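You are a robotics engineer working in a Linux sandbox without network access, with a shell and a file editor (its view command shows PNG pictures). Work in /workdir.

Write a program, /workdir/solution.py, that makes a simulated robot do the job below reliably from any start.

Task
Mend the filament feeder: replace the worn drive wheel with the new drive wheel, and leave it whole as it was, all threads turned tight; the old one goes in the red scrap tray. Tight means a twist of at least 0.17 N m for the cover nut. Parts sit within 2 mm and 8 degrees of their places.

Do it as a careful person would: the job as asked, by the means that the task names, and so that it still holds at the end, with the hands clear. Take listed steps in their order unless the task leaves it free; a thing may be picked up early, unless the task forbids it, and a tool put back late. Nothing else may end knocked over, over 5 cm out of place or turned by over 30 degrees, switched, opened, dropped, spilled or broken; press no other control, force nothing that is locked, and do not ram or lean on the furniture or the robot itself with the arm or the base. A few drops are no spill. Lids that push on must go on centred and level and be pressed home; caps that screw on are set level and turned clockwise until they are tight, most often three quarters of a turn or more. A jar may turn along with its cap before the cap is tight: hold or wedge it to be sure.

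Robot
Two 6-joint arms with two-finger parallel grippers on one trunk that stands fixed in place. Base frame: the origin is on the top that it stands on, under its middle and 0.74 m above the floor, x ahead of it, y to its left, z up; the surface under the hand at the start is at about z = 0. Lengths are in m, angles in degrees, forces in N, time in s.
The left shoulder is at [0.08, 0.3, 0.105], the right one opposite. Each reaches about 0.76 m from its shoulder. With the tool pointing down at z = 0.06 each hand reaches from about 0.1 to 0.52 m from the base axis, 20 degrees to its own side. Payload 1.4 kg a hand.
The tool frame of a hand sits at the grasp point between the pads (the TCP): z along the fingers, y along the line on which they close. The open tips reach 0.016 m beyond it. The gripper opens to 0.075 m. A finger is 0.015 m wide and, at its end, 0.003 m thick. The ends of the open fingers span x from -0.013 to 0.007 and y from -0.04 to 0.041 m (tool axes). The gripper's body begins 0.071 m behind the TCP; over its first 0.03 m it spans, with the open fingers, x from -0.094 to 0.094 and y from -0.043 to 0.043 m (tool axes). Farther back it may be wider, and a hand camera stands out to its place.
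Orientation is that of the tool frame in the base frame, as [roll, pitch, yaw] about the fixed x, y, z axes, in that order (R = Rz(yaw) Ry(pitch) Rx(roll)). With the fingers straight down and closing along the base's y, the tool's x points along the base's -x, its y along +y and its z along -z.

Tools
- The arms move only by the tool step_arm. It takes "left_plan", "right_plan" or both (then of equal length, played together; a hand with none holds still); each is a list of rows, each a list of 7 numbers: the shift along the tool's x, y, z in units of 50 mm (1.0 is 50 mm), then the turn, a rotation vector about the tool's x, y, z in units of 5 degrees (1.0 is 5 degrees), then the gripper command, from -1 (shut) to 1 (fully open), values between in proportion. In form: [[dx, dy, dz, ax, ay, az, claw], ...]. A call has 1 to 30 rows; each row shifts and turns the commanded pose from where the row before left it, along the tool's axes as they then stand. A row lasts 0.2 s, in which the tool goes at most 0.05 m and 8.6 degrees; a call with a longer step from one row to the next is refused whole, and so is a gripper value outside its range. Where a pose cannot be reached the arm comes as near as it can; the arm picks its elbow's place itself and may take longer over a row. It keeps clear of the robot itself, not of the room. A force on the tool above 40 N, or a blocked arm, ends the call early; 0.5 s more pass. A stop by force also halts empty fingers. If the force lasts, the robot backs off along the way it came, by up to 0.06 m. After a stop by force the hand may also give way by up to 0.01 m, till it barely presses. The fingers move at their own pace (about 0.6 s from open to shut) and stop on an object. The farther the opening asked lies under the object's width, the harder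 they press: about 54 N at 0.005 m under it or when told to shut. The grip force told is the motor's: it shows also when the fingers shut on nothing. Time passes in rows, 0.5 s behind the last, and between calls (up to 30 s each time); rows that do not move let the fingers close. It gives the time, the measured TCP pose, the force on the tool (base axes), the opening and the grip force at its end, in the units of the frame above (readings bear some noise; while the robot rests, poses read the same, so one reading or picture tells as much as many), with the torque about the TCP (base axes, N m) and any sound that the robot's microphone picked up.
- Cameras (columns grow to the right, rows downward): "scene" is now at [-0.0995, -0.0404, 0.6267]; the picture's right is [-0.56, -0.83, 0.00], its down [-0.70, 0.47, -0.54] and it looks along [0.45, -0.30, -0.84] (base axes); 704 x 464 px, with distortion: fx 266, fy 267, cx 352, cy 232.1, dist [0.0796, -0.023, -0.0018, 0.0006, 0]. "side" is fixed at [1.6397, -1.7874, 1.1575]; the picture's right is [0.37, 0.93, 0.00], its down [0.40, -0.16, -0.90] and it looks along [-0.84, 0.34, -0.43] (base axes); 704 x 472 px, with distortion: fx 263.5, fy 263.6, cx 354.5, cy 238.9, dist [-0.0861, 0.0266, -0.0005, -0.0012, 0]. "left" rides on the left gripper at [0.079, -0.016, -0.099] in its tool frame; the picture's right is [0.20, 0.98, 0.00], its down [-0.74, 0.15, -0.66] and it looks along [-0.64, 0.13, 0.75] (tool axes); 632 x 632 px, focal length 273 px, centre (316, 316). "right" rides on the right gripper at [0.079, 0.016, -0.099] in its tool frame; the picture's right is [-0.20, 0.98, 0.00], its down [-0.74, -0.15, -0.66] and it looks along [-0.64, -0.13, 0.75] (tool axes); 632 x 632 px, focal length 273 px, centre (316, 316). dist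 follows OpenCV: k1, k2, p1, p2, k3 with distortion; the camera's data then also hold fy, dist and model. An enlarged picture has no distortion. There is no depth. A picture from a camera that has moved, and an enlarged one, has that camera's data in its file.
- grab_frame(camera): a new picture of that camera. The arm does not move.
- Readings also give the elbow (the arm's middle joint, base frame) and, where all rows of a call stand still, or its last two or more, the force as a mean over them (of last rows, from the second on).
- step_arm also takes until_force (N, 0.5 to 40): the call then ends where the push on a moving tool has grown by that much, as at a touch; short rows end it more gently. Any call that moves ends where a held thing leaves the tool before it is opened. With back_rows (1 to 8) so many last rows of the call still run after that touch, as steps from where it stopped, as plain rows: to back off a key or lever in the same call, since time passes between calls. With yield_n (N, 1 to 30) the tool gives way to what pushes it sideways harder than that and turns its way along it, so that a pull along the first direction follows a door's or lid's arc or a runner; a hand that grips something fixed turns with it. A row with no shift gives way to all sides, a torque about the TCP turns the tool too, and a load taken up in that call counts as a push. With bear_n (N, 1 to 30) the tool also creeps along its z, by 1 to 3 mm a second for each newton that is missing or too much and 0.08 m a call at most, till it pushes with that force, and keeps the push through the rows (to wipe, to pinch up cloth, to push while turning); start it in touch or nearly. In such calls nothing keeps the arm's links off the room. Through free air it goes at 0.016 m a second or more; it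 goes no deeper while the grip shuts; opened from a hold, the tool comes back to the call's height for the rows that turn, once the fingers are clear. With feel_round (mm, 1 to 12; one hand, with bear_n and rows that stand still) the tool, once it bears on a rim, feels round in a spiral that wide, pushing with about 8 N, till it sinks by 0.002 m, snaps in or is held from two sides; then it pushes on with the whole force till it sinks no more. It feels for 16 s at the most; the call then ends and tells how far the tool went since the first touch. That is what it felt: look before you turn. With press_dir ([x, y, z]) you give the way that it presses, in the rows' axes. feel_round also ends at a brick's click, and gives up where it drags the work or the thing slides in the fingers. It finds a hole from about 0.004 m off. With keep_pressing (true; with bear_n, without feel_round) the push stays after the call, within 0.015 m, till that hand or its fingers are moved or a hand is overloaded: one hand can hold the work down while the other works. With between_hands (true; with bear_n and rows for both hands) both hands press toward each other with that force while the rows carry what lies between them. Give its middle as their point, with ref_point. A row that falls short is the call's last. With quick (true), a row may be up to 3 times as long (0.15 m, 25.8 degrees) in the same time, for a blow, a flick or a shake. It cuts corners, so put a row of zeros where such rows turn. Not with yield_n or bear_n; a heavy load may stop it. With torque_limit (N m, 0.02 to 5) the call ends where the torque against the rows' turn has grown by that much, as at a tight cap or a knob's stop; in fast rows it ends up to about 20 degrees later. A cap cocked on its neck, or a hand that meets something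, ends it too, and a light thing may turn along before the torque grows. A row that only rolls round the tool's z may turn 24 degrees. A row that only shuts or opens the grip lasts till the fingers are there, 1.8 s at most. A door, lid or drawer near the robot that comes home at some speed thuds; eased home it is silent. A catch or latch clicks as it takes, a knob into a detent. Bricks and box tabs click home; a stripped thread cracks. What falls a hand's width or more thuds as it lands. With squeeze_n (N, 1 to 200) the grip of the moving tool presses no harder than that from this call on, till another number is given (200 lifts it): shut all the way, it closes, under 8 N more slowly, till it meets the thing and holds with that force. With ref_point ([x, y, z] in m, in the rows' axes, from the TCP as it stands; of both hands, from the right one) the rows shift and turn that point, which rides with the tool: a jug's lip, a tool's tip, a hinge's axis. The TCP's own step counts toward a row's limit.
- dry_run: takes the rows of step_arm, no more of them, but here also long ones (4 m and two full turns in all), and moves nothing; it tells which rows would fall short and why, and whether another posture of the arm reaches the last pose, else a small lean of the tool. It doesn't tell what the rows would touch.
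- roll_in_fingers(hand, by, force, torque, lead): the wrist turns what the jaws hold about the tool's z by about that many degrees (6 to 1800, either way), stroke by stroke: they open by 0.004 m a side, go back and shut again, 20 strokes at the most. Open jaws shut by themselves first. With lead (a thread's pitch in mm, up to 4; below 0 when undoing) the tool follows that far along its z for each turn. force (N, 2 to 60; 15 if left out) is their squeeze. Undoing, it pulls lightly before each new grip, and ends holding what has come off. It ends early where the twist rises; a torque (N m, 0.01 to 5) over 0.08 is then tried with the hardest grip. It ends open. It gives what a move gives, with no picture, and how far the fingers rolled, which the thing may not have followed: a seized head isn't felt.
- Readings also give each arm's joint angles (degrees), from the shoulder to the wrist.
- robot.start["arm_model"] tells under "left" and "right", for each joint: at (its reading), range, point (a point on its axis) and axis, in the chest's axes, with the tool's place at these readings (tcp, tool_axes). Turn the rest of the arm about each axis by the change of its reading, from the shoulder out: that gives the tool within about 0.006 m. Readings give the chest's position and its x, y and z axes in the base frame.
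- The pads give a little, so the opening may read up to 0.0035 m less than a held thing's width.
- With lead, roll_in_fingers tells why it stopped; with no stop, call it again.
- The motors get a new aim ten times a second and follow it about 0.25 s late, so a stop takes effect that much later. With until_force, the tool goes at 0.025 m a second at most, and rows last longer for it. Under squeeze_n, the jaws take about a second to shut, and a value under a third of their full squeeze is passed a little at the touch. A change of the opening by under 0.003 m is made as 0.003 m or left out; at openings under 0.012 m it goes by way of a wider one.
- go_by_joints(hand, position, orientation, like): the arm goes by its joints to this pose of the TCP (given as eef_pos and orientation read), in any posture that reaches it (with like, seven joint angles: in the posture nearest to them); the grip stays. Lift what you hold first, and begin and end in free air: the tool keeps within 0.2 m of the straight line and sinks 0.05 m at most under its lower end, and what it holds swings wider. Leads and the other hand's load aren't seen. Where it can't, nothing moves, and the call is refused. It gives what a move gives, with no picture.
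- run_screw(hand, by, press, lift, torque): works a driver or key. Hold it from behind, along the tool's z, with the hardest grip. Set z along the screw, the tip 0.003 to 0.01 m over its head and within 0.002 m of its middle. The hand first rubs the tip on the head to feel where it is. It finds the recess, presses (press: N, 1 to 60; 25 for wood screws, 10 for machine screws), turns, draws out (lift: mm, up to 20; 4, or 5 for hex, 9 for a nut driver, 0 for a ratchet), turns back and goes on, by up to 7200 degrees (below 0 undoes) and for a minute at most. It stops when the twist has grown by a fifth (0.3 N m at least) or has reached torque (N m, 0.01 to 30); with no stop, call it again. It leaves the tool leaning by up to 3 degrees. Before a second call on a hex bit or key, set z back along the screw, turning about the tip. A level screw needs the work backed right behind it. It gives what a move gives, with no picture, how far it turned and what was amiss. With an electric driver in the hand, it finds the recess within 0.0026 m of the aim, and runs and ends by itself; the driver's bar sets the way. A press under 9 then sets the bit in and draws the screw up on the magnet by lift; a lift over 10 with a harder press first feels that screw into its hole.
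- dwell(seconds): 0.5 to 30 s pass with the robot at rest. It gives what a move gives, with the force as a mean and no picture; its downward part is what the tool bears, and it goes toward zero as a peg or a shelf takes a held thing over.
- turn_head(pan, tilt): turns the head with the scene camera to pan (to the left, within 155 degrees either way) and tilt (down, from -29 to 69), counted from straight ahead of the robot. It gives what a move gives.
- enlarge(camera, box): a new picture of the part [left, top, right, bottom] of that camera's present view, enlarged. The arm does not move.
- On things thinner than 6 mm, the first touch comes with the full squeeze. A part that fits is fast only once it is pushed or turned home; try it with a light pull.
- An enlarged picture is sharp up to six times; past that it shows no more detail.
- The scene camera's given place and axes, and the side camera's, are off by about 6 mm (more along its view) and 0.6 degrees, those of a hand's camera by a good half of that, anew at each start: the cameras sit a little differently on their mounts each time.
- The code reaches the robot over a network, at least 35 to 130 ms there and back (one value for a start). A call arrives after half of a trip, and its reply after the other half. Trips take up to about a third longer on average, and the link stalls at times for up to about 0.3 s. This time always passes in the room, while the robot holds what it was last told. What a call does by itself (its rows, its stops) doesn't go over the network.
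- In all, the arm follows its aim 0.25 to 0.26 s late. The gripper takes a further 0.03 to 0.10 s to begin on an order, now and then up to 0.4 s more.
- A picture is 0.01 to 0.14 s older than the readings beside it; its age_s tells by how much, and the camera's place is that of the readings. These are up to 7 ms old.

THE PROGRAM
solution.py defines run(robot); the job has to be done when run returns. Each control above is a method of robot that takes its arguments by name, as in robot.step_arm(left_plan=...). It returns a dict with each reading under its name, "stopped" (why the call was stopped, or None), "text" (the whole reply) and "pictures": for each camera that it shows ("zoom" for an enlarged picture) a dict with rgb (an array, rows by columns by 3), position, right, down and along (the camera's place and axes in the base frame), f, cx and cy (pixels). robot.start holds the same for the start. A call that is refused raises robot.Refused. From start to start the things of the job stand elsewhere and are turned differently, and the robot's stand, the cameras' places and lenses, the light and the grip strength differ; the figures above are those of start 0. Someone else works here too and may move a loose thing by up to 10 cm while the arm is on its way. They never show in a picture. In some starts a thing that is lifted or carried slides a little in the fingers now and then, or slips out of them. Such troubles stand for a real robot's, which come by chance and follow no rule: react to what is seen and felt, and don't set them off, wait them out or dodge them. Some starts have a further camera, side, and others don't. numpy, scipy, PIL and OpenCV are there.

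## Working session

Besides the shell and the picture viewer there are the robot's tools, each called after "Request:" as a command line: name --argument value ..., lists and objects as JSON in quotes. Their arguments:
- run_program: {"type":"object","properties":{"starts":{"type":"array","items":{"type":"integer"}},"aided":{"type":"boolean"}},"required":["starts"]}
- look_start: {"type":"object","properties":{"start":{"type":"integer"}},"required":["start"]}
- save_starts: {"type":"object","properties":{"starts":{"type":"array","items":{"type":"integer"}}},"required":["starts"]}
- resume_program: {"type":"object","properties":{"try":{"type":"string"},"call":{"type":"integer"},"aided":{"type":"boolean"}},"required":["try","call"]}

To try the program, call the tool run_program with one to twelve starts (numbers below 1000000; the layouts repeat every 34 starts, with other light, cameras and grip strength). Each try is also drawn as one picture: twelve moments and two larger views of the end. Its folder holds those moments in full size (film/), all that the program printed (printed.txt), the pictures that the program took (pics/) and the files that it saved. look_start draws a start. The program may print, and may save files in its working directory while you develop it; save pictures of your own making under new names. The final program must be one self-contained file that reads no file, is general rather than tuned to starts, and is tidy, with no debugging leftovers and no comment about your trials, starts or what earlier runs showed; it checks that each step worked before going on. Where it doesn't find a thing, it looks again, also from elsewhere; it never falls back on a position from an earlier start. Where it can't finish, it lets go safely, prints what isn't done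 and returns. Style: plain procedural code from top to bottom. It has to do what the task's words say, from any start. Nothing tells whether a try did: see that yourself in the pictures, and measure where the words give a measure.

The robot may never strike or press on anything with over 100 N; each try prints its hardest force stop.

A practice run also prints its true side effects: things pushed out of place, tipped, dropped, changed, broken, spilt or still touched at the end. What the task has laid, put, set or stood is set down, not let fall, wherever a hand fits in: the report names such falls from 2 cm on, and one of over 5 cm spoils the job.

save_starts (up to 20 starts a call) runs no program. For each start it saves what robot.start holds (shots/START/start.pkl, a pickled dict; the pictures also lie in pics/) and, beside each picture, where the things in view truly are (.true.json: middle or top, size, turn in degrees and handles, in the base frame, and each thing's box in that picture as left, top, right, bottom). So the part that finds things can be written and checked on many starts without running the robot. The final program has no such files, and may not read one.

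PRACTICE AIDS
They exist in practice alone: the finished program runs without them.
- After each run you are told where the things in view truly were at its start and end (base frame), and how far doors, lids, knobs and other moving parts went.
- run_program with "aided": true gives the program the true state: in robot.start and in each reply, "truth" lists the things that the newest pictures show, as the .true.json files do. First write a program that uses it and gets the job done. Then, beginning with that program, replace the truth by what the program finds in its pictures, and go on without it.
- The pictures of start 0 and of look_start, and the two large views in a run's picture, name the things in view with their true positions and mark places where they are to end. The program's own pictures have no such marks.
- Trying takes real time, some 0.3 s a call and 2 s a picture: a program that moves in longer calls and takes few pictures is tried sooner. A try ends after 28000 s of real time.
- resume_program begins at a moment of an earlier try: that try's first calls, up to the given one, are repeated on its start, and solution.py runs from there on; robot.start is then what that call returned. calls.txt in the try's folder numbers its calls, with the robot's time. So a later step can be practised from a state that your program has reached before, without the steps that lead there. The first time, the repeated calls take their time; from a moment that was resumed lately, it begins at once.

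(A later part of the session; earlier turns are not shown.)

```bash
cd /workdir && cat scene.py calib.py plan.py
```

```text
def grid(xs, ys, zs):
    return np.array(list(itertools.product(xs, ys, zs)), float)
def ground(p, uv, z):
    """The points at the height z that these pixels look at."""
    C = inv(p['view'])
    ray = np.c_[(np.asarray(uv) + .5 - (p['cx'], p['cy'])) / p['f'], np.ones(len(uv))] @ C[:3, :3].T
    return C[:3, 3] + ray * (z - C[2, 3]) / np.minimum(ray[:, 2:], -1e-3)
def sample(p, image, X, outside=0.0):
    u, v = np.moveaxis(np.rint(pixels(p, carry(p['view'], X))).astype(int), -1, 0)
    i, j = np.clip(v, 0, image.shape[0] - 1), np.clip(u, 0, image.shape[1] - 1)
    return np.where((i == v) & (j == u) & (p['hidden'][i, j] == 0), image[i, j], outside)
def shade(p, colour):
    if colour not in p:
        p[colour] = likeness(p['soft'], colour)
    return p[colour]
BENCH = (118, 135, 147)
def tint_of(p, X):
    """Gains for red, green and blue that give the bench top, the bluest large thing among these points, its own colour."""
    rgb = np.array([sample(p, p['soft'][..., k], X, np.nan) for k in range(3)]).T + 2
    rgb = np.vstack([rgb[np.isfinite(rgb[:, 0])], BENCH])
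    blue = np.log(rgb[:, 2] / rgb[:, 0])
    rgb = rgb[np.abs(blue - np.sort(blue)[len(blue) * 5 // 6]) < .1]
    tint = np.log(BENCH) - np.median(np.log(rgb / rgb.mean(1)[:, None]), 0)
    return np.exp(np.clip(tint - tint.mean(), -.2, .2)).astype(np.float32)
def match(pictures, marks, period):
    """The pose on the bench at which a thing's marks, as (colour, points), best show their colours, and how well they do."""
    plan = np.moveaxis(np.mgrid[-200:1000:4, -900:900:4, 0:1], 0, -1)[:, :, 0]
    maps = {}
    for colour, z in {(colour, z) for colour, X in marks for z in X[:, 2]}:
        seen = [sample(p, shade(p, colour), plan + (0, 0, z), np.nan) for p in pictures]
        maps[colour, z] = np.float32((np.nansum(seen, 0) + .02) / (np.isfinite(seen).sum(0) + .05))
    best = None, 0
    for yaw in range(0, period, 3):
        R = turn([0, 0, yaw])
        score = np.prod([sum(np.roll(maps[colour, x[2]], np.rint(R[:2] @ x / -4).astype(int), (0, 1)) for x in X) / len(X) for colour, X in marks], 0)
        score = cv2.blur(score, (3, 3)) ** (1 / len(marks))
        if score.max() > best[1]:
            best = frame(R, plan.reshape(-1, 3)[score.argmax()]), score.max()
    return best
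def border(hx, hy, z):
    return np.vstack([grid(np.linspace(-.8, .8, 7) * hx, (-hy, hy), [z]), grid((-hx, hx), np.linspace(-.8, .8, 5) * hy, [z])])
EASEL = frame(turn([62, 0, 0]))
FEEDER_MARKS = [('blue', grid((0, -8, 8), (0, -8, 8), [97])), ('orange', grid((-42, -32, -22, 22, 32, 42), (-17, 17), [79])),
                ('grey', border(70, 50, 7)), ('bench', border(83, 63, 0))]
TRAY_MARKS = [('red', np.vstack([grid([0], [0], [3]), border(50, 32, 3)])), ('red', border(71, 51, 30)), ('bench', border(92, 72, 18))]
LEAFLET_MARKS = [(colour, carry(EASEL, [(x, y, 0) for y, xs in rows.items() for x in xs])) for colour, rows in (
    ('vivid', {64: (138, 160, 180), 76: (-53,), 92: (42,), 130: (-12,), 210: (-150, -53), 222: (155,)}),
    ('paper', {90: (-115, -85, -18, 92), 125: (-165, -60, 25, 75), 250: (-160, -70, 30)}),
    ('paper', {16: (-200, -120, 15, 50, 85, 125, 165, 200)}))] + [('bench', grid(range(-200, 201, 40), (-14, -40), [0]))]
HEART = np.array([0, 0, 80.0])
def see_fingers(p):
    bodies = [(X, 'dark' if k > 2 else None) for k, X in enumerate(fingers(p['width']))]
    eye, clear = inv(S.mount0)[:3, 3], np.zeros_like(p['hidden'])
    T = search(p, search(p, S.mount0, bodies, clear, eye, MOUNT, 36), bodies, clear, eye, MOUNT, 12)
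    T, info = fit(p, S.mount0, bodies, clear, eye, MOUNT, (5, 3, 3), T)
    if info['share'] > .85:
        S.finger_views.append(info)
        S.mount = T
    return info
def play_motion(q):
    T, J = chain(q + S.bias)
    J[:3] += np.radians(np.cross(J[3:].T, carry(S.feeder, HEART) - T[:3, 3])).T
    return np.kron(np.eye(2), S.feeder[:3, :3].T) @ J
def calibrate():
    """Joint offsets, the camera's seat and the feeder's place that best explain all views so far."""
    eye = inv(S.mount0)[:3, 3]
    weights = []
    for q, T, H in S.views:
        J = play_motion(q) * PLAY
        weights.append(inv(np.linalg.cholesky(inv(H / 4 + 1e-4 * np.eye(6)) + J @ J.T)))
    def misfit(x):
        mount, feeder = shifted(S.mount0, eye, x[6:12]), S.feeder0 @ flat(*x[12:])
        out = [x / np.r_[[2] * 6, MOUNT, 10, 10, 1, 3]]
        out += [np.linalg.cholesky(v['H'] + 1e-6 * np.eye(6)).T @ (x[6:12] - v['x']) / np.sqrt(len(S.finger_views)) for v in S.finger_views]
        for (q, T, _), W in zip(S.views, weights):
            D = inv(mount @ inv(chain(q + x[:6])[0]) @ feeder) @ T
            out.append(W @ np.r_[carry(D, HEART) - HEART, turn_of(D)])
        return np.hstack(out)
    for _ in range(3):
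        r = misfit(S.fitted)
        J = np.array([(misfit(S.fitted + d) - r) / .01 for d in .01 * np.eye(16)]).T
        S.fitted = S.fitted - np.linalg.lstsq(J, r, rcond=None)[0]
    x = S.fitted
    S.bias, S.mount, S.feeder, S.play = x[:6], shifted(S.mount0, eye, x[6:12]), S.feeder0 @ flat(*x[12:]), np.zeros(6)
def take_up_play(T, H):
    S.play = np.zeros(6)
    D = inv(S.mount @ inv(hand_pose()) @ S.feeder) @ T
    J = play_motion(S.q)
    S.play = -np.linalg.solve(J.T @ H @ J + np.diag(.5 / PLAY ** 2), J.T @ H @ np.r_[carry(D, HEART) - HEART, turn_of(D)])
CRUISE, LEAN = 122.0, 36.0
def block(T, X):
    low, high = np.min(X, 0), np.max(X, 0)
    return inv(T @ frame(t=(low + high) / 2)), (high - low) / 2
def obstacles(but=None):
    out = [block(S.feeder, X) for X in PINS + GEAR + [slab(75, 55, 0, 0, 7.3), slab(58, 31, 0, 7, 42)]]
    out += [block(pose_of(q), q.body) for q in S.parts if q is not but and q is not S.held and q.state != 'lost']
    if S.tray is not None:
        out += [block(S.tray, [(x * 75, y * 55, 0), (x * 68 - y * 75, y * 48 - x * 55, 30), (x * 68 + y * 75, y * 48 + x * 55, 30)])
                for x, y in ((1, 0), (-1, 0), (0, 1), (0, -1))]
    if S.leaflet is not None:
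        out.append(block(S.leaflet @ EASEL, [(-235, -20, -170), (235, 310, 12)]))
    out += [block(flat(*at[:2]), X) for at in S.shoulders.values() for X in (slab(45, 45, 0, 0, 330), slab(38, 105, 0, 0, 12, at=(-10, 0)))]
    out += [block(flat(0, 0), X) for X in (slab(38, 38, 0, 0, 600), slab(50, 50, 0, 0, 12))]
    idle = 'left' if S.hand == 'right' else 'right'
    tool = tool_of(S.start, idle)
    span = np.linalg.norm(tool[:3, 3] - S.shoulders[idle])
    return out + [block(tool, slab(110, 70, 0, -300, 25)), block(tool, [(-110, -75, -300), (span, 75, -100)])]

def distance(X, blocks):
    """How far each point lies outside the nearest block."""
    out = np.full(X.shape[:-1], 1e3)
    for T, half in blocks:
        d = np.abs(carry(T, X)) - half
        out = np.minimum(out, np.linalg.norm(np.maximum(d, 0), axis=-1) + np.minimum(d.max(-1), 0))
    return out
def envelope(opening):
    """Points on the outside of the fingers, the gripper's body, the camera and the wrist."""
    out = [(x, side * (opening / 2 + y), z) for z in (16, 10, 4, -3, -12, -22, -33, -44, -55, -66) for side in (1, -1)
           for x in np.linspace(-7 - (16 - z) * .9, 6.5, 5) for y in (0, np.interp(-z, (-16, 13, 66), (3, 8, 30)))]
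    out += [(x, y, z) for x in range(-94, 95, 47) for y in (-45, 0, 45) for z in (-71, -101, -125)]
    out += [(x - 44, y, z) for x, y, z in drum(45, -260, -160, n=8)]
    return np.array(out, float)
def clearance(T, X, blocks):
    """The room round these points of the tool on a straight way down to the pose T."""
    return distance(carry(T, X) + np.array([0, 12, 30, 60])[:, None, None] * (0, 0, 1), blocks).min()
def reach_of(point):
    return np.linalg.norm((point - S.shoulders[S.hand])[..., :2], axis=-1)
def strain(T):
    """Zero for a pose that the arm takes with ease, large for one that it cannot take."""
    q = posture(T)
    miss = np.abs(gap(hand_pose(q), T)).max()
    margin = np.minimum(q - S.range[:, 0], S.range[:, 1] - q)
    cramp = max(0, 25 - margin[2]) + max(0, 150 - reach_of(T[:3, 3]))
    return 10 * miss + 20 * max(0, 6 - margin[[0, 1, 4, 5]].min()) + cramp + abs(q[5]) / 60
def arc(A, B):
    """Poses from A to B on a curve round the shoulder."""
    a, b, shoulder, poses = posture(A), posture(B), S.shoulders[S.hand], []
    for w in np.linspace(0, 1, int(np.abs(b - a).max() / 7) + 2):
        point = (A + w * (B - A))[:3, 3]
        widen = np.interp(w, (0, 1), reach_of(np.array([A, B])[:, :3, 3])) / reach_of(point)
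        poses.append(frame(hand_pose(a + w * (b - a))[:3, :3], shoulder + (point - shoulder) * (widen, widen, 1)))
    return poses
def go_over(goal):
    """Up to a safe height, across by the clearest of a few ways, and down to the goal."""
    here = hand_pose()
    way = gap(here, goal)
    if np.linalg.norm(way[:2]) < 4 and np.linalg.norm(way[3:]) < 5:
        return travel(goal)
    a, b = (raised(T, max(0, CRUISE - T[2, 3])) for T in (here, goal))
    X, blocks, ways = envelope(S.width), obstacles(), []
    inward = (a[:3, 3] + b[:3, 3]) / 2 * (0, 0, 1) + S.feeder[:3, 3]
    for between in ([], [frame(b[:3, :3], a[:3, 3])], [frame(a[:3, :3], b[:3, 3])], [frame(a[:3, :3], inward), frame(b[:3, :3], inward)]):
        poses = [a] + [T for A, B in zip([a] + between, between + [b]) for T in arc(A, B)[1:]]
        tight = np.maximum(0, 25 - distance(np.array([carry(T, X[X[:, 2] < -20]) for T in poses]), blocks).min(1))
        ways.append((tight.max() + tight.mean() + len(between), poses))
    travel(*min(ways, key=lambda w: w[0])[1], *[raised(goal, by) for by in (45, 33, 22, 13, 6) if goal[2, 3] + by < CRUISE], goal)
def tilt_of(T):
    return np.degrees(np.arccos(np.clip(T[2, 2], -1, 1)))
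def best_of(options, opening, blocks):
    """Of hand poses, given as (cost, pose), the one that has room and that the arm takes with ease, and its cost."""
    X = envelope(opening)
    near = np.array([T[:3, 3] for _, T in options])
    blocks = [b for b in blocks if distance(near, [b]).min() < 250]
    rooms = np.array([clearance(T, X, blocks) for _, T in options])
    costs = [cost for cost, _ in options] + np.maximum(0, 20 - rooms) * .4 + np.maximum(0, 6 - rooms) * 4
    for failed in S.shunned:
        costs += [25 * (np.abs(gap(T, failed)) < (30, 30, 60, 20, 20, 40)).all() for _, T in options]
    best = None, 1e9
    for k in np.argsort(costs):
        if costs[k] < best[1]:
            best = min(best, (options[k][1], costs[k] + strain(options[k][1])), key=lambda o: o[1])
    return best
def grasp_for(part, pose, bite):
    """The hand's pose for taking a part, as near along its axis as there is room for; the fingers reach down over it by bite."""
    middle, axis, X = carry(pose, part.middle), pose[:3, 2], envelope(part.width)
    floor = carry(pose, part.body)[:, 2].min() + part.height - bite
    across = pose[:3, 1] if part.kind == 'cover' else np.cross(axis, (0, 0, 1))
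    if part.kind == 'cover' or 8 < tilt_of(pose) < 172:
        closings = [side * across / np.linalg.norm(across) for side in (1, -1)]
    else:
        closings = [turn([0, 0, yaw_of(pose) + yaw])[:, 1] for yaw in range(0, 360, 10)]
    options = []
    for y, lean in itertools.product(closings, np.linspace(-LEAN, LEAN, 7)):
        x = np.cross((0, 0, 1), y) / np.hypot(*y[:2])
        T = frame(np.c_[x, y, np.cross(x, y)] @ turn([0, lean, 0]), middle)
        skew = 180 - tilt_of(inv(T) @ pose)
        skew = skew if part.sided else min(skew, 180 - skew)
        back = (carry(T, X)[:, 2].min() - floor) / -T[2, 2]
        T = T @ frame(t=(0, 0, min(back, -12 if skew > 40 else bite - part.height / 2 - 16)))
        home = 0 if skew > 14 or part.kind not in ('knob', 'cover') else min(strain(S.feeder @ part.seat @ inv(pose) @ T), 20)
        options.append((skew / 2 + home + 200 * (skew > 150), T))
    return best_of(options, part.width + 13, obstacles(part))[0]
def skew_of(part):
    """How far the held part's axis is turned from the tool's, about the line on which the fingers close."""
    return np.degrees(np.arctan2(part.grasp[0, 2], -part.grasp[2, 2]))
def ways_to_lay(part, pose, step=10):
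    """Hand poses that bring the held part to this pose or to one that looks the same, as upright as the hand's lean allows."""
    step = 180 if part.kind == 'cover' else 45 if part.kind == 'knob' else step
    middle, skew = carry(part.grasp, part.middle), skew_of(part)
    grasp = frame(turn([0, skew - np.clip(skew, -LEAN, LEAN), 0]), middle) @ frame(t=-middle) @ part.grasp
    lift = -carry(inv(grasp) @ part.grasp, part.body)[:, 2].min()
    return [((30 if step > 40 else 3) * (yaw > 0), pose @ flat(0, 0, lift, yaw) @ inv(grasp)) for yaw in range(0, 360, step)]
def look_at(point, earlier=(), backs=(20, 60, 110, 160)):
    """Takes the hand's camera to where it sees this point, well away from its earlier places; gives its new place."""
    point, blocks, options = np.asarray(point, float), obstacles(), []
    for yaw, back in itertools.product(range(0, 360, 20), backs):
        T = upright((*point[:2], CRUISE + 6), yaw) @ frame(t=(back, 0, 0))
        eye = (T @ inv(S.mount))[:3, 3]
        sight = distance(np.linspace(point + (0, 0, 14), eye, 16)[1:], blocks).min()
        way = gap(hand_pose(), T)
        known = sum(max(0, 200 - np.linalg.norm(eye - other)) for other in earlier)
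        options.append((np.linalg.norm(way) / 50 + back / 25 + max(0, 12 - sight) + known / 6, T))
    go_over(best_of(options, S.width, blocks)[0])
    return (hand_pose() @ inv(S.mount))[:3, 3]
def free_spot(part):
    """A bare place on the bench near the feeder where the hand has room, as a pose of the part."""
    p = zoom_on('scene', S.feeder[None, :3, 3], 230) if S.has_head else snap(WHOLE)
    bare = shade(p, 'bench') * ramp(edge_fields(p).max(0), .6, .3)
    blocks = obstacles(part)
    known = [carry(S.feeder, slab(90, 70, 0, 0, 0))] + [at + slab(38, 100, 0, 0, 0) for at in S.shoulders.values()]
    known += [carry(T, X) for T, X in ((S.tray, slab(75, 55, 0, 0, 0)), (S.leaflet, slab(200, 0, 0, 0, 0))) if T is not None]
    bench = cv2.convexHull(np.vstack(known)[:, :2].astype(np.float32))
    patch = grid(range(-66, 67, 11), range(-30, 31, 10), [0]) if part.kind == 'cover' else grid(range(-24, 25, 8), range(-24, 25, 8), [0])
    options = []
    for spot in carry(S.feeder, grid(range(-264, 265, 12), range(-264, 265, 12), [0])):
        off_bench = max(0, 25 - cv2.pointPolygonTest(bench, (float(spot[0]), float(spot[1])), True))
        reach = reach_of(spot)
        if off_bench < 60 and 160 < reach < 430:
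            for yaw in (0, 45, 90, 135) if part.kind == 'cover' else [0]:
                options.append((np.linalg.norm(spot - hand_pose()[:3, 3] * (1, 1, 0)) / 10 + off_bench + max(0, abs(reach - 300) - 60) / 4,
                                flat(*spot, yaw_of(S.feeder) + yaw)))
    patches = np.array([carry(T, patch) for _, T in options])
    costs = np.array([c for c, _ in options]) + 120 * (1 - sample(p, bare, patches, .85).mean(1))
    costs += 1.5 * np.maximum(0, 22 - distance(patches + (0, 0, 3), blocks).min(1))
    best = 1e9, None
    for k in np.argsort(costs)[:60]:
        if costs[k] < best[0] - 2:
            best = min(best, (costs[k] + best_of(ways_to_lay(part, options[k][1], 30), part.width + 16, blocks)[1], options[k][1]), key=lambda o: o[0])
    log('spot', part.name, best[0], carry(inv(S.feeder), best[1][:3, 3]))
    return best[1]
```

```bash
cd /workdir && cat task.py main.py
```

```text
FINE, FAIR, ROUGH = (.5, 1, .5, .7), (.8, 1, .7, 1.5), (2, 1.5, 1, 2)
GENTLE, HARDEST = 35, 200
TRIES = 8
def before_shoulder(reach, bearing):
    return upright(S.shoulders[S.hand] + turn([0, 0, bearing]) @ (reach, 0, 35), bearing + 180)
def find_feeder():
    """Looks for the feeder with the scene camera, then with each hand's, and takes the arm on its side."""
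    for pan in (None, 0, -45, 45) if S.has_head else [None]:
        if pan is not None:
            S.robot.turn_head(pan=pan, tilt=55)
        S.feeder, score = match([overview()], FEEDER_MARKS, 180)
        log('feeder match', score)
        if score > .62:
            return take_arm('left' if S.feeder[1, 3] > 0 else 'right')
    for hand, inward in (('left', -1), ('right', 1)):
        take_arm(hand)
        home = hand_pose()
        for reach, bearing in ((270, 10), (170, 20), (230, 35)):
            travel(before_shoulder(reach, inward * bearing))
            S.feeder, score = match([snap(WHOLE)], FEEDER_MARKS, 180)
            log('feeder match', hand, score)
            if score > .58:
                return
        travel(home)
    S.hand = None
    raise Hopeless('the feeder is not to be seen')
def over_feeder(point, roll):
    """The upright pose at a point of the feeder with the wrist rolled about this far."""
    point = carry(S.feeder, point)
    out = point - S.points[0]
    return upright(point, np.degrees(np.arctan2(out[1], out[0])) + 180 + roll)
def measure_up():
    """Looks at the feeder from several sides, to learn where it and the hand truly are, and at what stands round it."""
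    face_feeder()
    S.views, S.finger_views, S.fitted, pictures = [], [], np.zeros(16), [(overview(), None)]
    travel(raised(hand_pose(), 140 - hand_pose()[2, 3]), over_feeder((0, 0, 140), 0))
    pose, score = match([snap(WHOLE)], FEEDER_MARKS, 180)
    log('hand match', score, gap(S.feeder, pose))
    S.feeder = S.feeder0 = pose if score > .5 else S.feeder
    for roll in (0, 85, -85, 40, -40, 20):
        travel(over_feeder((0, 0, 138 - 4 * len(S.views)), roll))
        p = snap(NEAR if S.views else WIDE)
        see_fingers(p)
        see_feeder(p, len(S.views) < 3, True)
        pictures += [(snap(WHOLE), S.q), (overview(), None)]
        log(S.fitted, len(S.finger_views))
        if len(S.views) == 4:
            break
    if len(S.views) < 3:
        raise Hopeless('the feeder cannot be made out from near by')
    for p, q in pictures:
        if q is not None:
            p['view'] = S.mount @ inv(hand_pose(q))
        for X in (slab(75, 55, 0, 0, 7), slab(58, 31, 0, 0, 95)):
            paint(p['hidden'], p, carry(p['view'] @ S.feeder, X), 2)
    pictures = [p for p, q in pictures if S.has_head or q is not None]
    S.tray, tray = match(pictures, TRAY_MARKS, 180)
    S.leaflet, leaflet = match(pictures, LEAFLET_MARKS, 360)
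    log('tray', tray, S.tray[:3, 3], yaw_of(S.tray), 'leaflet', leaflet, S.leaflet[:3, 3], yaw_of(S.leaflet))
    if leaflet < .58:
        S.leaflet = None
def height(part):
    return carry(inv(S.feeder) @ pose_of(part), part.middle)[2] - part.height / 2
def off_centre(part):
    return np.hypot(*(inv(S.feeder @ part.seat) @ pose_of(part))[:2, 3])
def close_on(part, squeeze, pose):
    for force in sorted({GENTLE, squeeze}):
        grip(0, squeeze_n=force)
    if abs(S.width - part.width + 1) > 3:
        grip(part.width + 13)
        travel(raised(hand_pose(), 25), pace=6)
        part.pose, part.state = pose, 'lost'
        raise Trouble(f'the fingers missed the {part.name}')
    part.grasp = inv(hand_pose()) @ pose
    part.grasp[1, 3] -= carry(part.grasp, part.middle)[1]
    if part.grasp[2, 2] > 0 and not part.sided:
        part.grasp = part.grasp @ part.over
    S.held = part
    log('closed', part.name, rel())
def let_go():
    part, S.held = S.held, None
    part.pose = hand_pose() @ part.grasp
    if abs(S.force[2]) > 3:
        send([S.q] * 2)
    grip(part.width + 13)
def leave(part, state):
    let_go()
    part.state = state
    travel(raised(hand_pose(), part.height + 10), pace=6)
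def reach_round(part, goal):
    """Brings the open fingers down round a part that is on the feeder."""
    above = raised(goal, part.bite + 5)
    S.opening = part.width + 13
    go_over(above)
    see_feeder(snap(NEAR), learn=True)
    settle(above, (1.5, 3, 1, 1.5))
    travel(goal, pace=5)
    see_feeder(snap(NEAR))
    settle(goal, FAIR)
def take_hold(part, rise=0.0):
    """Grips a part that is on its pin, this far above its seat."""
    pose = raised(S.feeder @ part.seat, rise)
    reach_round(part, grasp_for(part, pose, part.bite))
    close_on(part, HARDEST if part.kind in ('knob', 'bearing') else GENTLE, pose)
def draw_up(part):
    """Pulls the held part straight up till it is clear of its pin, the harder the tighter it sits."""
    goal = raised(hand_pose(), part.entry + 9 - height(part))
    for _ in range(9):
        travel(goal, pace=4)
        log('draw', rel())
        if height(part) > part.entry + 3:
            part.state = 'loose'
            return
        if S.force[2] < -34:
            break
        goal = raised(goal, 5)
    raise Trouble(f'the {part.name} does not come off')
def regrip_nut(nut, way, squeeze):
    """Winds the open hand back round the nut and grips it anew; gives the grip's point and the room for a stroke."""
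    point = carry(S.feeder @ nut.seat, (0, 0, 18.5 + nut.rise))
    if S.held:
        let_go()
    spin(point, -way * room_to_turn(point, -way))
    settle(upright(point, yaw_of(hand_pose())), (1.5, 1.2, 1.2, 5))
    close_on(nut, squeeze, raised(S.feeder @ nut.seat, nut.rise))
    return point, room_to_turn(point, way)
def comes_up():
    """Tries the held part with a light pull."""
    before = hand_pose()
    travel(raised(before, 8), pace=4)
    log('pulled', rel())
    if hand_pose()[2, 3] > before[2, 3] + 4:
        return True
    travel(before)
    return False
def unscrew(nut):
    reach_round(nut, over_feeder(carry(nut.seat, (0, 0, 18.5 + nut.rise)), -100))
    for stroke in range(16):
        point, by = regrip_nut(nut, -1, GENTLE if stroke else HARDEST)
        rise = min(by / 360, 6 - nut.rise)
        spin(point, -by, rise)
        nut.rise += rise
        log('turned', nut.rise, S.reply['time'], rel())
        if nut.rise > 5.5 and comes_up():
            return draw_up(nut)
    leave(nut, 'lost')
    raise Trouble('a cover nut does not come loose')
def set_down(part, goal):
    """Lowers the held part till it bears on what is under it, and lets go."""
    go_over(raised(goal, 9))
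    settle(raised(goal, 7), ROUGH)
    for _ in range(5):
        goal = raised(goal, -3)
        travel(goal, pace=3)
        log('down', rel(), gap(hand_pose(), goal))
        if hand_pose()[2, 3] > goal[2, 3] + 2.5:
            break
    leave(part, 'loose')
def park(part):
    upright_enough = abs(skew_of(part)) < LEAN
    if upright_enough:
        see_held()
    set_down(part, best_of(ways_to_lay(part, free_spot(part)), part.width + 16, obstacles())[0])
    pose = recognise(part, part.pose) if upright_enough else None
    part.pose, part.state = (part.pose, 'lost') if pose is None else (pose, 'loose')
def pick_up(part):
    """Takes a loose part, after a last look at it from just above."""
    goal, lift = grasp_for(part, part.pose, part.height - 1), np.ptp(carry(part.pose, part.body)[:, 2])
    S.opening = part.width + 16
    go_over(raised(goal, lift + 12))
    pose = recognise(part, part.pose)
    if pose is None:
        part.state = 'lost'
        raise Trouble(f'the {part.name} is not where it was')
    change, part.pose = pose @ inv(part.pose), pose
    if tilt_of(frame(turn(turn_of(change) * (1, 1, 0)))) > 30 and part.sided:
        raise Trouble(f'the {part.name} lies the other way round')
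    goal = (change if part.kind == 'cover' else frame(t=carry(pose, part.middle) - carry(inv(change) @ pose, part.middle))) @ goal
    settle(raised(goal, lift + 5), ROUGH)
    travel(goal, pace=5)
    settle(goal, FAIR, tries=4)
    close_on(part, GENTLE, pose)
    travel(raised(hand_pose(), 20), pace=6)
def fetch(part, skew=8):
    """Gets the part to hang square in the fingers, right side up, unless it turns out to be on its pin."""
    for _ in range(12):
        if S.held is part:
            if abs(skew_of(part)) < LEAN:
                see_held()
            if abs(skew_of(part)) < skew:
                return
            park(part)
        elif part.state == 'lost':
            find(part)
        elif part.state == 'loose':
            pick_up(part)
        else:
            return
    raise Trouble(f'the {part.name} cannot be set upright')
def lies_in_tray(part):
    x, y, z = np.abs(carry(inv(S.tray) @ pose_of(part), part.middle))
    return part is not S.held and x < 66 and y < 46 and z < 24
def scrap(part):
    """Lays the part in the tray unless it is there, and looks at it there."""
    if part.state == 'lost':
        find(part)
        find_tray()
    if not lies_in_tray(part):
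        fetch(part, LEAN)
        find_tray()
        see_held()
        options = [(np.hypot(x, y) / 10, T) for x, y, z in grid(range(-36, 37, 18), (-18, 0, 18), [3])
                   for _, T in ways_to_lay(part, S.tray @ flat(x, y, z), 20)]
        set_down(part, best_of(options, part.width + 13, obstacles())[0])
    look_at(carry(part.pose, (0, 0, 20)), backs=(-15, 15))
    if recognise(part, part.pose) is None:
        part.state = 'lost'
        raise Trouble(f'the {part.name} is not in the tray')
def thread_on(part, depth, pushes):
    """Lowers the held part over its pin till it has entered by this depth; gives the part's pose at the height of the bench."""
    options = ways_to_lay(part, S.feeder @ raised(part.seat, 10 * (part.kind == 'wheel')))
    if part.kind == 'nut':
        options = [(abs(wrap(yaw_of(T) - yaw_of(over_feeder(part.seat[:3, 3], 95)))) / 5, T) for _, T in options]
    foot = best_of(options, part.width + 13, obstacles())[0] @ part.grasp
    foot[2, 3] = S.feeder[2, 3]
    go_over(raised(foot, part.entry + 8) @ inv(part.grasp))
    for _ in range(6):
        see_held()
        for _ in range(3):
            see_feeder(snap(NEAR))
            before = S.q
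            if settle(raised(foot, part.entry + 3.5) @ inv(part.grasp), FINE, part.grasp[:3, 3]) and S.q is before:
                break
        log('aimed', part.name, rel(), where(part))
        for push in pushes:
            travel(raised(foot, part.entry - push) @ inv(part.grasp), pace=2)
            log('sunk', height(part), rel(), where(part))
            if height(part) < part.entry - depth and off_centre(part) < 2.5:
                return foot
            if off_centre(part) > 1.4:
                break
        travel(raised(foot, part.entry + 5) @ inv(part.grasp), pace=4)
    park(part)
    raise Trouble(f'the {part.name} does not go on')
def push_down(part, foot, level):
    """Brings the threaded part's underside down to this level, the harder the tighter it goes."""
    S.heard = ''
    for push in range(1, 45, 6):
        travel(raised(foot, level - push) @ inv(part.grasp), pace=4)
        log('pushed', height(part), rel(), where(part))
        if height(part) < level + 1 or S.force[2] > 30 or 'snap' in S.heard:
            break
def press_home(knob):
    """Presses on the knob with the fingertips till it snaps on."""
    top = over_feeder(carry(knob.seat, (0, 0, knob.height + 16)), 0)
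    grip(13)
    go_over(raised(top, 5))
    for push in range(10, 70, 8):
        travel(raised(top, -push), pace=4)
        log('pressed', rel(), where(knob))
        if S.force[2] > 31 or 'snap' in S.heard:
            break
    travel(raised(top, 12), pace=6)
    grip(knob.width + 13)
def start_nut(nut):
    """Sets the held nut on its stud and turns it, till a pull shows that it has taken the thread."""
    for _ in range(4):
        foot = thread_on(nut, -1, (5,))
        by = room_to_turn(hand_pose()[:3, 3], 1, 100)
        travel(*[foot @ flat(0, 0, nut.entry - 6, -yaw) @ inv(nut.grasp) for yaw in np.linspace(0, by, 8)])
        log('started', by, height(nut), rel(), where(nut))
        if not comes_up():
            nut.rise = 6 - by / 360
            return
    park(nut)
    raise Trouble('a cover nut does not take the thread')
def put_on(part):
    if part.kind in ('bearing', 'knob'):
        grip(0, squeeze_n=HARDEST)
        push_down(part, thread_on(part, 3.5, (7, 15, 23, 30)), part.seat[2, 3] - 2 * (part is S.knob))
    elif part.kind == 'nut':
        start_nut(part)
    else:
        push_down(part, thread_on(part, 7, (12,)), max(part.seat[2, 3], 52))
    leave(part, 'fitted')
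def seat_wheel(wheel, level):
    """Turns the wheel under a light push till its socket takes the shaft's hexagon."""
    goal = min((S.feeder @ upright((0, 0, level + 27), yaw) for yaw in (35, 215)), key=lambda T: strain(T) + strain(T @ flat(0, 0, 0, 70)))
    reach_round(wheel, goal)
    close_on(wheel, GENTLE, S.feeder @ flat(0, 0, level))
    for _ in range(9):
        spin(goal[:3, 3] - (0, 0, 6), 8, swing=3)
        log('wheel', height(wheel), rel())
        if height(wheel) < level - 3:
            break
def tighten(nut):
    """Turns the nut by small steps with the hardest grip; tells whether the twist rose well above what is asked."""
    point, _ = regrip_nut(nut, 1, HARDEST)
    yaw, twists = yaw_of(hand_pose()), [0]
    for by in range(3, 42, 3):
        travel(upright(point, yaw - by))
        twists.append(S.torque[2])
        if np.mean(twists[-2:]) > .35:
            break
    log('twists', np.array(twists), where(nut))
    return np.mean(sorted(twists)[-2:]) > .29
def screw_on(nut):
    """Starts the nut, tries it with a pull, runs it down and tightens it."""
    reach_round(nut, over_feeder(carry(nut.seat, (0, 0, 18.5 + nut.rise)), 100))
    for _ in range(16):
        starting, due = nut.rise > 5.5, nut.rise == 0
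        point, by = regrip_nut(nut, 1, GENTLE)
        sink = min(by / 360, nut.rise)
        spin(point - (0, 0, 5 * starting), by, -sink)
        nut.rise -= sink
        log('turned', nut.rise, S.torque[2], S.lead[5], rel())
        if starting and comes_up():
            draw_up(nut)
            raise Trouble('a cover nut did not take the thread')
        if (due or S.torque[2] > .13 and nut.rise < 2) and tighten(nut):
            return leave(nut, 'fitted')
    leave(nut, 'lost')
    raise Trouble('a cover nut does not get tight')
def remove(part):
    """Takes a part off and lays it on the bench, or the worn wheel in the tray."""
    if part.state == 'lost':
        find(part)
    if part.state == 'fitted' and part.kind == 'nut':
        unscrew(part)
    elif part.state == 'fitted':
        take_hold(part, part.rise)
        draw_up(part)
    if part is S.worn:
        return scrap(part)
    if not S.held and distance(carry(part.pose, part.body), [block(S.feeder, slab(62, 36, 0, 30, 99))]).min() < 10:
        pick_up(part)
    if S.held:
        park(part)
    if part.state == 'lost':
        raise Trouble(f'the {part.name} is not where it was laid')
def refit(part):
    """Puts a part in its place and makes it fast, and looks whether it sits right."""
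    fetch(part)
    if S.held:
        checkpoint(part.name + ' held')
        put_on(part)
    if part.kind == 'nut':
        screw_on(part)
    if part is S.knob and 'snap' not in S.heard:
        press_home(part)
    home = part.seat[2, 3]
    for _ in range(4):
        level = level_of(part)
        if level is None:
            part.state = 'lost'
            raise Trouble(f'the {part.name} is not in its place')
        part.rise = max(level - home, 0)
        if part.rise < 1.5:
            return
        if part.kind == 'nut':
            break
        if part.kind == 'wheel' and part.rise > 6:
            seat_wheel(part, level)
        else:
            take_hold(part, part.rise)
            push_down(part, S.feeder, home - 2)
        leave(part, 'fitted')
    raise Trouble(f'the {part.name} does not go home')
def persist(step, *part):
    for tries_left in reversed(range(TRIES)):
        try:
            if S.held and S.held.state == 'fitted':
                leave(S.held, 'fitted')
            return step(*part)
        except Trouble as trouble:
            log('TROUBLE', trouble, *map(where, part))
            checkpoint('trouble')
            if not tries_left:
                raise Hopeless(trouble)
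def withdraw():
    """Takes the open hand away from the feeder and the tray."""
    grip(75)
    poses = [upright(S.shoulders[S.hand] + turn([0, 0, bearing]) @ (230, 0, 35), bearing + 180) for bearing in range(-45, 46, 15)]
    room = [min(np.linalg.norm(gap(T, thing)[:2]) for thing in (S.feeder, S.tray) if thing is not None) for T in poses]
    go_over(best_of([(-min(r, 200) / 10, T) for r, T in zip(room, poses)], 75, obstacles())[0])
def let_go_safely():
    """Sets down what the hand holds, leaving it on its pin if it is on one, and draws back."""
    for _ in range(3):
        try:
            if S.held and S.held.state == 'fitted':
                leave(S.held, 'fitted')
            elif S.held:
                park(S.held)
            return withdraw()
        except (Trouble, S.robot.Refused) as trouble:
            print(f'While drawing back: {trouble}.')
def begin(robot):
    vars(S).clear()
    S.robot, S.start, S.reply = robot, robot.start, robot.start
    S.hand = S.held = S.tray = S.leaflet = None
    S.tint, S.heard, S.shunned = {}, '', []
    S.has_head, S.scene_view = 'head pan, tilt' in robot.start, inv(camera_pose(robot.start['pictures']['scene']))
    S.shoulders = {hand: np.array(arm['point'][0]) * (1000, 1000, 0) + (0, 0, 105) for hand, arm in robot.start['arm_model'].items()}
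    list_parts()
    S.todo = [(remove, part) for part in (S.knob, *S.nuts, S.cover, S.bearing, S.worn)]
    S.todo += [(refit, part) for part in (S.new, S.bearing, S.cover, *S.nuts, S.knob)] + [(scrap, S.worn)]
def run(robot):
    begin(robot)
    try:
        find_feeder()
        persist(measure_up)
        persist(find_tray)
        persist(find, S.new)
        while S.todo:
            checkpoint('next')
            persist(*S.todo[0])
            del S.todo[0]
        print('The feeder is mended and the worn wheel is in the scrap tray.')
    except (Trouble, Hopeless, robot.Refused) as reason:
        print(f'Stopped, as {reason}. Not done:', ', '.join(f'{step.__name__} the {part.name}' for step, part in S.todo))
    if S.hand:
        let_go_safely()
```

```bash
cd /workdir && cat harness.py exp.py r.sh s.sh l.sh ed.py dw.py; ls runs | tail -15; df -h /workdir | tail -1; nproc
```

```text
import pickle, os, time as _time
np.set_printoptions(suppress=True, linewidth=220, precision=2)
DEV = SimpleNamespace(n=0, trueF=None)
TRIES = 5
def log(*a):
    with open('dev.txt', 'a') as f:
        print(f'[{DEV.n}]', *[round(float(x), 2) if isinstance(x, (float, np.floating)) else x for x in a], file=f)
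def _state():
    d = {k: v for k, v in vars(S).items() if k not in ('robot', 'start', 'reply')}
    d['todo'] = [(f.__name__, [q is p for q in S.parts].index(True)) for f, p in S.todo]
    return d
DEV.rate, DEV.kinds, DEV.drops, DEV.rng = 0, (), {}, None
def inject(kw):
    part = S.held
    if not DEV.rate or part is None or S.opening or part.kind not in DEV.kinds: return False
    rows = kw[S.hand + '_plan']; key = (len(S.todo))
    if DEV.drops.get(key, 0) >= DEV.most: return False
    for k in range(len(rows)):
        if np.abs(rows[k][:6]).max() > .03 and DEV.rng.random() < DEV.rate and part.state != 'fitted':
            rows = [list(r) for r in rows[:k + 2]]
            for r in rows[k:]: r[6] = (part.width + 8) / 37.5 - 1
            kw[S.hand + '_plan'] = rows; DEV.drops[key] = DEV.drops.get(key, 0) + 1
            return True
    return False
class Spy:
    def __init__(s, robot): s.r = robot; s.start = robot.start; s.Refused = robot.Refused
    def __getattr__(s, name):
        def f(**kw):
            with open('states.pks', 'ab') as fh: pickle.dump((DEV.n, _state()), fh)
            DEV.n += 1
            drop = name == 'step_arm' and inject(kw)
            try:
                r = getattr(s.r, name)(**kw)
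                if drop:
                    h = S.hand; s.r.step_arm(**{h + '_plan': [[0] * 6 + [kw[h + '_plan'][-1][6]]] * 2})
                    r = s.r.step_arm(**{h + '_plan': [[0] * 6 + [-1]] * 3})
                    r = dict(s.r.go_by_joints(hand=h, position=r[h + '_eef_pos'], orientation=r[h + '_orientation'], like=r[h + '_joint angles']), stopped='INJECTED drop'); DEV.n += 3
            except s.r.Refused as e:
                log('REFUSED', name, e); raise
            d = {k: v for k, v in r.items() if k != 'pictures'}
            d.update(n=DEV.n, name=name, kw=kw)
            for c, p in (r.get('pictures') or {}).items():
                d['cam'] = {k: v for k, v in p.items() if k != 'rgb'}; d['file'] = f'c{DEV.n:03d}.png'; cv2.imwrite(d['file'], p['rgb'][..., ::-1], [cv2.IMWRITE_PNG_COMPRESSION, 1])
                d['S'] = {k: v for k, v in _state().items() if k not in ('views', 'finger_views', 'free')}
            with open('log.pks', 'ab') as fh: pickle.dump(d, fh)
            if r.get('stopped'): log('STOPPED', name, r['stopped'])
            extra = [l for l in r.get('text', '').split('\n') if not l.startswith(('time:', 'stops so far', 'stopped in', 'left_', 'right_', 'chest', 'head pan', 'left joints allow', 'right joints allow')) and 'it has an f' not in l and l]
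            if extra and name not in ('enlarge', 'grab_frame'): log('TEXT', name, extra)
            return r
        return f
def checkpoint(tag):
    with open('states.pks', 'ab') as fh: pickle.dump((DEV.n, _state()), fh)
    log('CHECKPOINT', tag)
def rel():
    T = inv(S.feeder) @ hand_pose()
    return f"tip {carry(T,[0,0,10])} lean {np.degrees(T[:2,2])} yaw {yaw_of(T):.1f} w {S.width:.1f} F {S.force} M {S.torque} lead {S.lead} j6 {S.q[5]:.0f}"
def at(x, y, z, yaw):
    return S.feeder @ upright((x, y, z), yaw)
def fyaw(): return yaw_of(inv(S.feeder) @ hand_pose())
NAMES = {'new wheel': 'new drive', 'worn wheel': 'worn drive', 'cover': 'feeder cover', 'bearing': 'bearing', 'cover nut': 'cover nut', 'feed knob': 'knob'}
def true_poses(part, camera=None):
    out = []
    for t in S.robot.r.grab_frame(camera=camera or S.hand).get('truth', []):
        if 'centre' in t and NAMES[part.name] in t['name']: out.append((np.array(t['centre']) * 1e3, t['yaw'], t['tilt']))
    DEV.n += 1
    return out
def true_frame():
    return DEV.trueF if abs(wrap(yaw_of(DEV.trueF) - yaw_of(S.feeder))) < 90 else DEV.trueF @ flat(0, 0, 0, 180)
def where(part):
    if pose_of(part) is None: return ''
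    if DEV.trueF is None or DEV.rate and part is S.held: return f'BELIEF {carry(inv(S.feeder) @ pose_of(part), part.middle)} tilt {tilt_of(pose_of(part)):.0f}'
    F = true_frame(); B = inv(S.feeder) @ pose_of(part); b = carry(B, part.middle)
    c = [(carry(inv(F), c), wrap(y - yaw_of(DEV.trueF)), t) for c, y, t in true_poses(part) + (true_poses(part, 'scene') if part.state == 'lost' else [])]
    if not c: return f'BELIEF {b} TRUE unseen'
    c = min(c, key=lambda c: np.linalg.norm(c[0] - b))
    return f'BELIEF {b} yaw {yaw_of(B):.1f} tilt {tilt_of(B):.1f} TRUE {c[0]} yaw {c[1]:.0f} tilt {c[2]}'
real_run = run
def run(robot):
    t = [t for t in robot.start.get('truth', []) if t['name'] == 'feeder cover']
    DEV.trueF = flat(t[0]['centre'][0] * 1e3, t[0]['centre'][1] * 1e3, 0, t[0]['yaw']) if t else None
    pickle.dump(robot.start, open('start.pkl', 'wb'))
    DEV.rng = np.random.default_rng(int(robot.start['pictures']['scene']['rgb'].sum()) + getattr(DEV, 'seed', 0))
    real_run(Spy(robot))
    log('END', S.reply['time'], len(S.todo))
def resume(robot, run, call):
    import json
    with open(f'/workdir/runs/{run}/states.pks', 'rb') as fh:
        while True:
            DEV.n, d = pickle.load(fh)
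            if DEV.n == call: break
    S.heard, S.shunned, S.has_head = '', [], True
    vars(S).update(d); S.robot = Spy(robot)
    if S.hand + '_eef_pos' in robot.start: note(robot.start)
    else: note(S.robot.dwell(seconds=.5))
    S.start = pickle.load(open(f'/workdir/runs/{run}/start.pkl', 'rb')); pickle.dump(S.start, open('start.pkl', 'wb'))
    old = S.parts; held = S.held; list_parts()
    for a, b in zip(old, S.parts):
        b.state, b.pose, b.grasp, b.rise = a.state, a.pose, a.grasp, getattr(a, 'rise', 0)
        if a is held: S.held = b
    S.todo = [(globals()[f], S.parts[k]) for f, k in S.todo]
    if 'truth' in robot.start:
        tr = json.load(open(f'/workdir/shots/{int(run.split("start")[1]) % 34}/pics/000_scene.true.json'))
        t = [t for t in (tr if isinstance(tr, list) else tr['things']) if t['name'] == 'feeder cover']
        DEV.trueF = flat(t[0]['centre'][0] * 1e3, t[0]['centre'][1] * 1e3, 0, t[0]['yaw']) if t else S.feeder
def work():
    global persist
    for name in ('begin', 'find_feeder'): globals()[name] = lambda *a: None
    old = persist
    persist = lambda step, *a: None if step in (measure_up, find_tray, find) else old(step, *a)
    real_run(S.robot)
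    log('END', S.reply['time'], len(S.todo))
DEV.rate, DEV.kinds, DEV.most, DEV.seed = .012, ('knob','nut','cover','bearing','wheel'), 1, 0
#!/bin/bash
# r.sh 027_start0 CALL : build a resume program
cd /workdir; printf "def run(robot):\n    resume(robot, '$1', $2)\n    work()\n" > exp.py; ./build.sh exp.py
#!/bin/bash
for d in /workdir/runs/$(printf %03d $1)_*; do echo "== $(basename $d): $(head -n 1 $d/printed.txt | cut -c1-70)"; grep -E "TROUBLE|STOPPED|crack|FOUND|REFUSED|END${2:+|$2}" $d/dev.txt | grep -v INJECTED | sed 's/lead \[[^]]*\]//; s/  */ /g; s/\[ /[/g; s/the commanded pose is now the measured one//; s/(the readings are from after the stop)//; s/\([0-9]\)\.[0-9]*/\1/g; s/ yaw -*[0-9]*//g; s/TROUBLE the/T/; s/BELIEF //; s/ \]/]/g' | cut -c1-${3:-150} | awk '{k=$2 $3 $4 $5 $6 $7; c[k]++; if (c[k]<=3) print}'; done
#!/bin/bash
# l.sh 030_start39 from to [exclude]
awk -F'[][]' "\$2>=$2 && \$2<=$3" /workdir/runs/$1/dev.txt | sed 's/lead \[[^]]*\]//; s/play \[.*//; s/  */ /g; s/\[ /[/g; s/\.0\([],]\)/\1/g' | grep -Ev "${4:-^$}" | cut -c1-${5:-190}
def sub(f,a,b):
    s=open('/workdir/'+f).read(); assert s.count(a)==1,(f,a,s.count(a)); open('/workdir/'+f,'w').write(s.replace(a,b))
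def fn(f,name,new):
    import re
    s=open('/workdir/'+f).read()
    m=re.search(r'^def '+name+r'\(.*?(?=^\S|\Z)',s[0:],re.S|re.M)
    m=re.search(r'^def '+name+r'\(.*\n(?:(?:[ \t].*)?\n)*',s,re.M); assert m,name
    open('/workdir/'+f,'w').write(s[:m.start()]+(new.strip('\n')+'\n' if new else '')+s[m.end():])
import os
os.chdir('/workdir')
exec('\n'.join(open(f+'.py').read() for f in ('vis','arm','scene','calib','see','find','plan','task')))
from lg import load
from mont import mont
def log(*a): print(*a)
_L={}
import pickle
def pic(run,n,tint=None):
    if run not in _L: _L[run]=load(run)
    e=[e for e in _L[run] if e['n']<=n and 'file' in e][-1]
    import copy; S.shunned=[]; S.has_head=True; vars(S).update(copy.deepcopy(e['S'])); S.heard=''
    S.start=pickle.load(open(e['dir']+'/start.pkl','rb'))
    S.reply=([S.start]+[r for r in _L[run] if r['n']<e['n'] and r['name']=='step_arm'])[-1]
    z=dict(e['cam']); z['rgb']=cv2.imread(e['dir']+'/'+e['file'])[...,::-1].copy()
    S.robot=SimpleNamespace(enlarge=lambda **k: dict(pictures=dict(zoom=z)))
    if tint is not None: S.tint=tint
    p=picture(e['kw']['camera'],e['kw']['box']); p['e']=e; p['q']=getattr(S,'q',None)
    old = S.parts; held = S.held; list_parts()
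    for a, b in zip(old, S.parts):
        b.state, b.pose, b.grasp, b.rise = a.state, a.pose, a.grasp, getattr(a,'rise',0)
        if a is held: S.held = b
    return p
def truths(start):
    import json
    tr=json.load(open(f'shots/{start%34}/pics/000_scene.true.json'))
    tr=tr if isinstance(tr,list) else tr['things']
    return {t['name']:flat(t['centre'][0]*1e3,t['centre'][1]*1e3,0,t['yaw']) for t in tr if 'centre' in t}
def survey(run):
    ns=[e['n'] for e in load(run) if 'file' in e and 3<=e['n']<=22 and e['n']!=(6 if int(run[:2])>25 else 4) and (e['kw']['camera']=='scene' or e['kw']['box'][2]==632)]
    tint={}; ps=[pic(run,n,tint) for n in ns]
    for p in ps:
        if p['e']['kw']['camera']!='scene': p['view']=S.mount@inv(hand_pose(p['q']))
    return ps
np.set_printoptions(suppress=True,linewidth=200,precision=2)
def drawfit(p,part,pose,hidden=None,half=None):
    hidden=p['hidden'] if hidden is None else hidden
    T,info=fit(p,p['view']@pose,part.model,hidden,part.middle,[.01]*6,(3,))
    im=p['rgb'][...,::-1].copy(); cs,_=cv2.findContours(hidden,cv2.RETR_LIST,cv2.CHAIN_APPROX_NONE);cv2.drawContours(im,cs,-1,(255,0,255),1)
    for P,n,c,b in visible(p,T,part.model,hidden):
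        for u,g in zip(pixels(p,P).round().astype(int),info['good'][info['body']==b]): cv2.circle(im,tuple(int(v) for v in u),2,(0,255,0) if g else (255,255,0),-1)
    uv=pixels(p,carry(T,part.body)); c=(uv.min(0)+uv.max(0))/2; half=half or np.ptp(uv,axis=0).max()*.75
    return cv2.getRectSubPix(im,(int(2*half),int(2*half)),tuple(map(float,c)))
def ring(r,z,at=(0,0),n=40):
    a=np.arange(n)*2*np.pi/n
    return np.c_[at[0]+r*np.cos(a),at[1]+r*np.sin(a),np.full(n,z)]
def crop(p,T,centre,half,pts,k=5):
    c=pixels(p,carry(T,centre)); x0,y0=(c-half).round().astype(int)
    im=cv2.warpAffine(p['rgb'][...,::-1].copy(),np.array([[k,0,-x0*k+(k-1)/2],[0,k,-y0*k+(k-1)/2]],float),(2*half*k,2*half*k),flags=cv2.INTER_CUBIC)
    for X in pts:
        for u in (pixels(p,carry(T,X))-(x0,y0))*k+(k-1)/2: cv2.circle(im,tuple(int(round(v)) for v in u),1,(0,255,0),-1)
    return im
def sheet(ims,cols,w,out='v/a.png'):
    ims=[cv2.resize(i,(w,w*i.shape[0]//i.shape[1]),interpolation=cv2.INTER_AREA) for i in ims]
    h=max(i.shape[0] for i in ims); ims=[np.pad(i,((0,h-i.shape[0]),(0,0),(0,0))) for i in ims]
    ims+= [np.zeros_like(ims[0])]*(-len(ims)%cols)
    cv2.imwrite(out,np.vstack([np.hstack(ims[i:i+cols]) for i in range(0,len(ims),cols)]))
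033_start53
033_start55
033_start58
034_start161
034_start39
034_start44
034_start56
034_start57
034_start60
034_start61
034_start62
034_start63
034_start64
034_start66
034_start67
/dev/vda        252G   12G   70G  15% /
2
```

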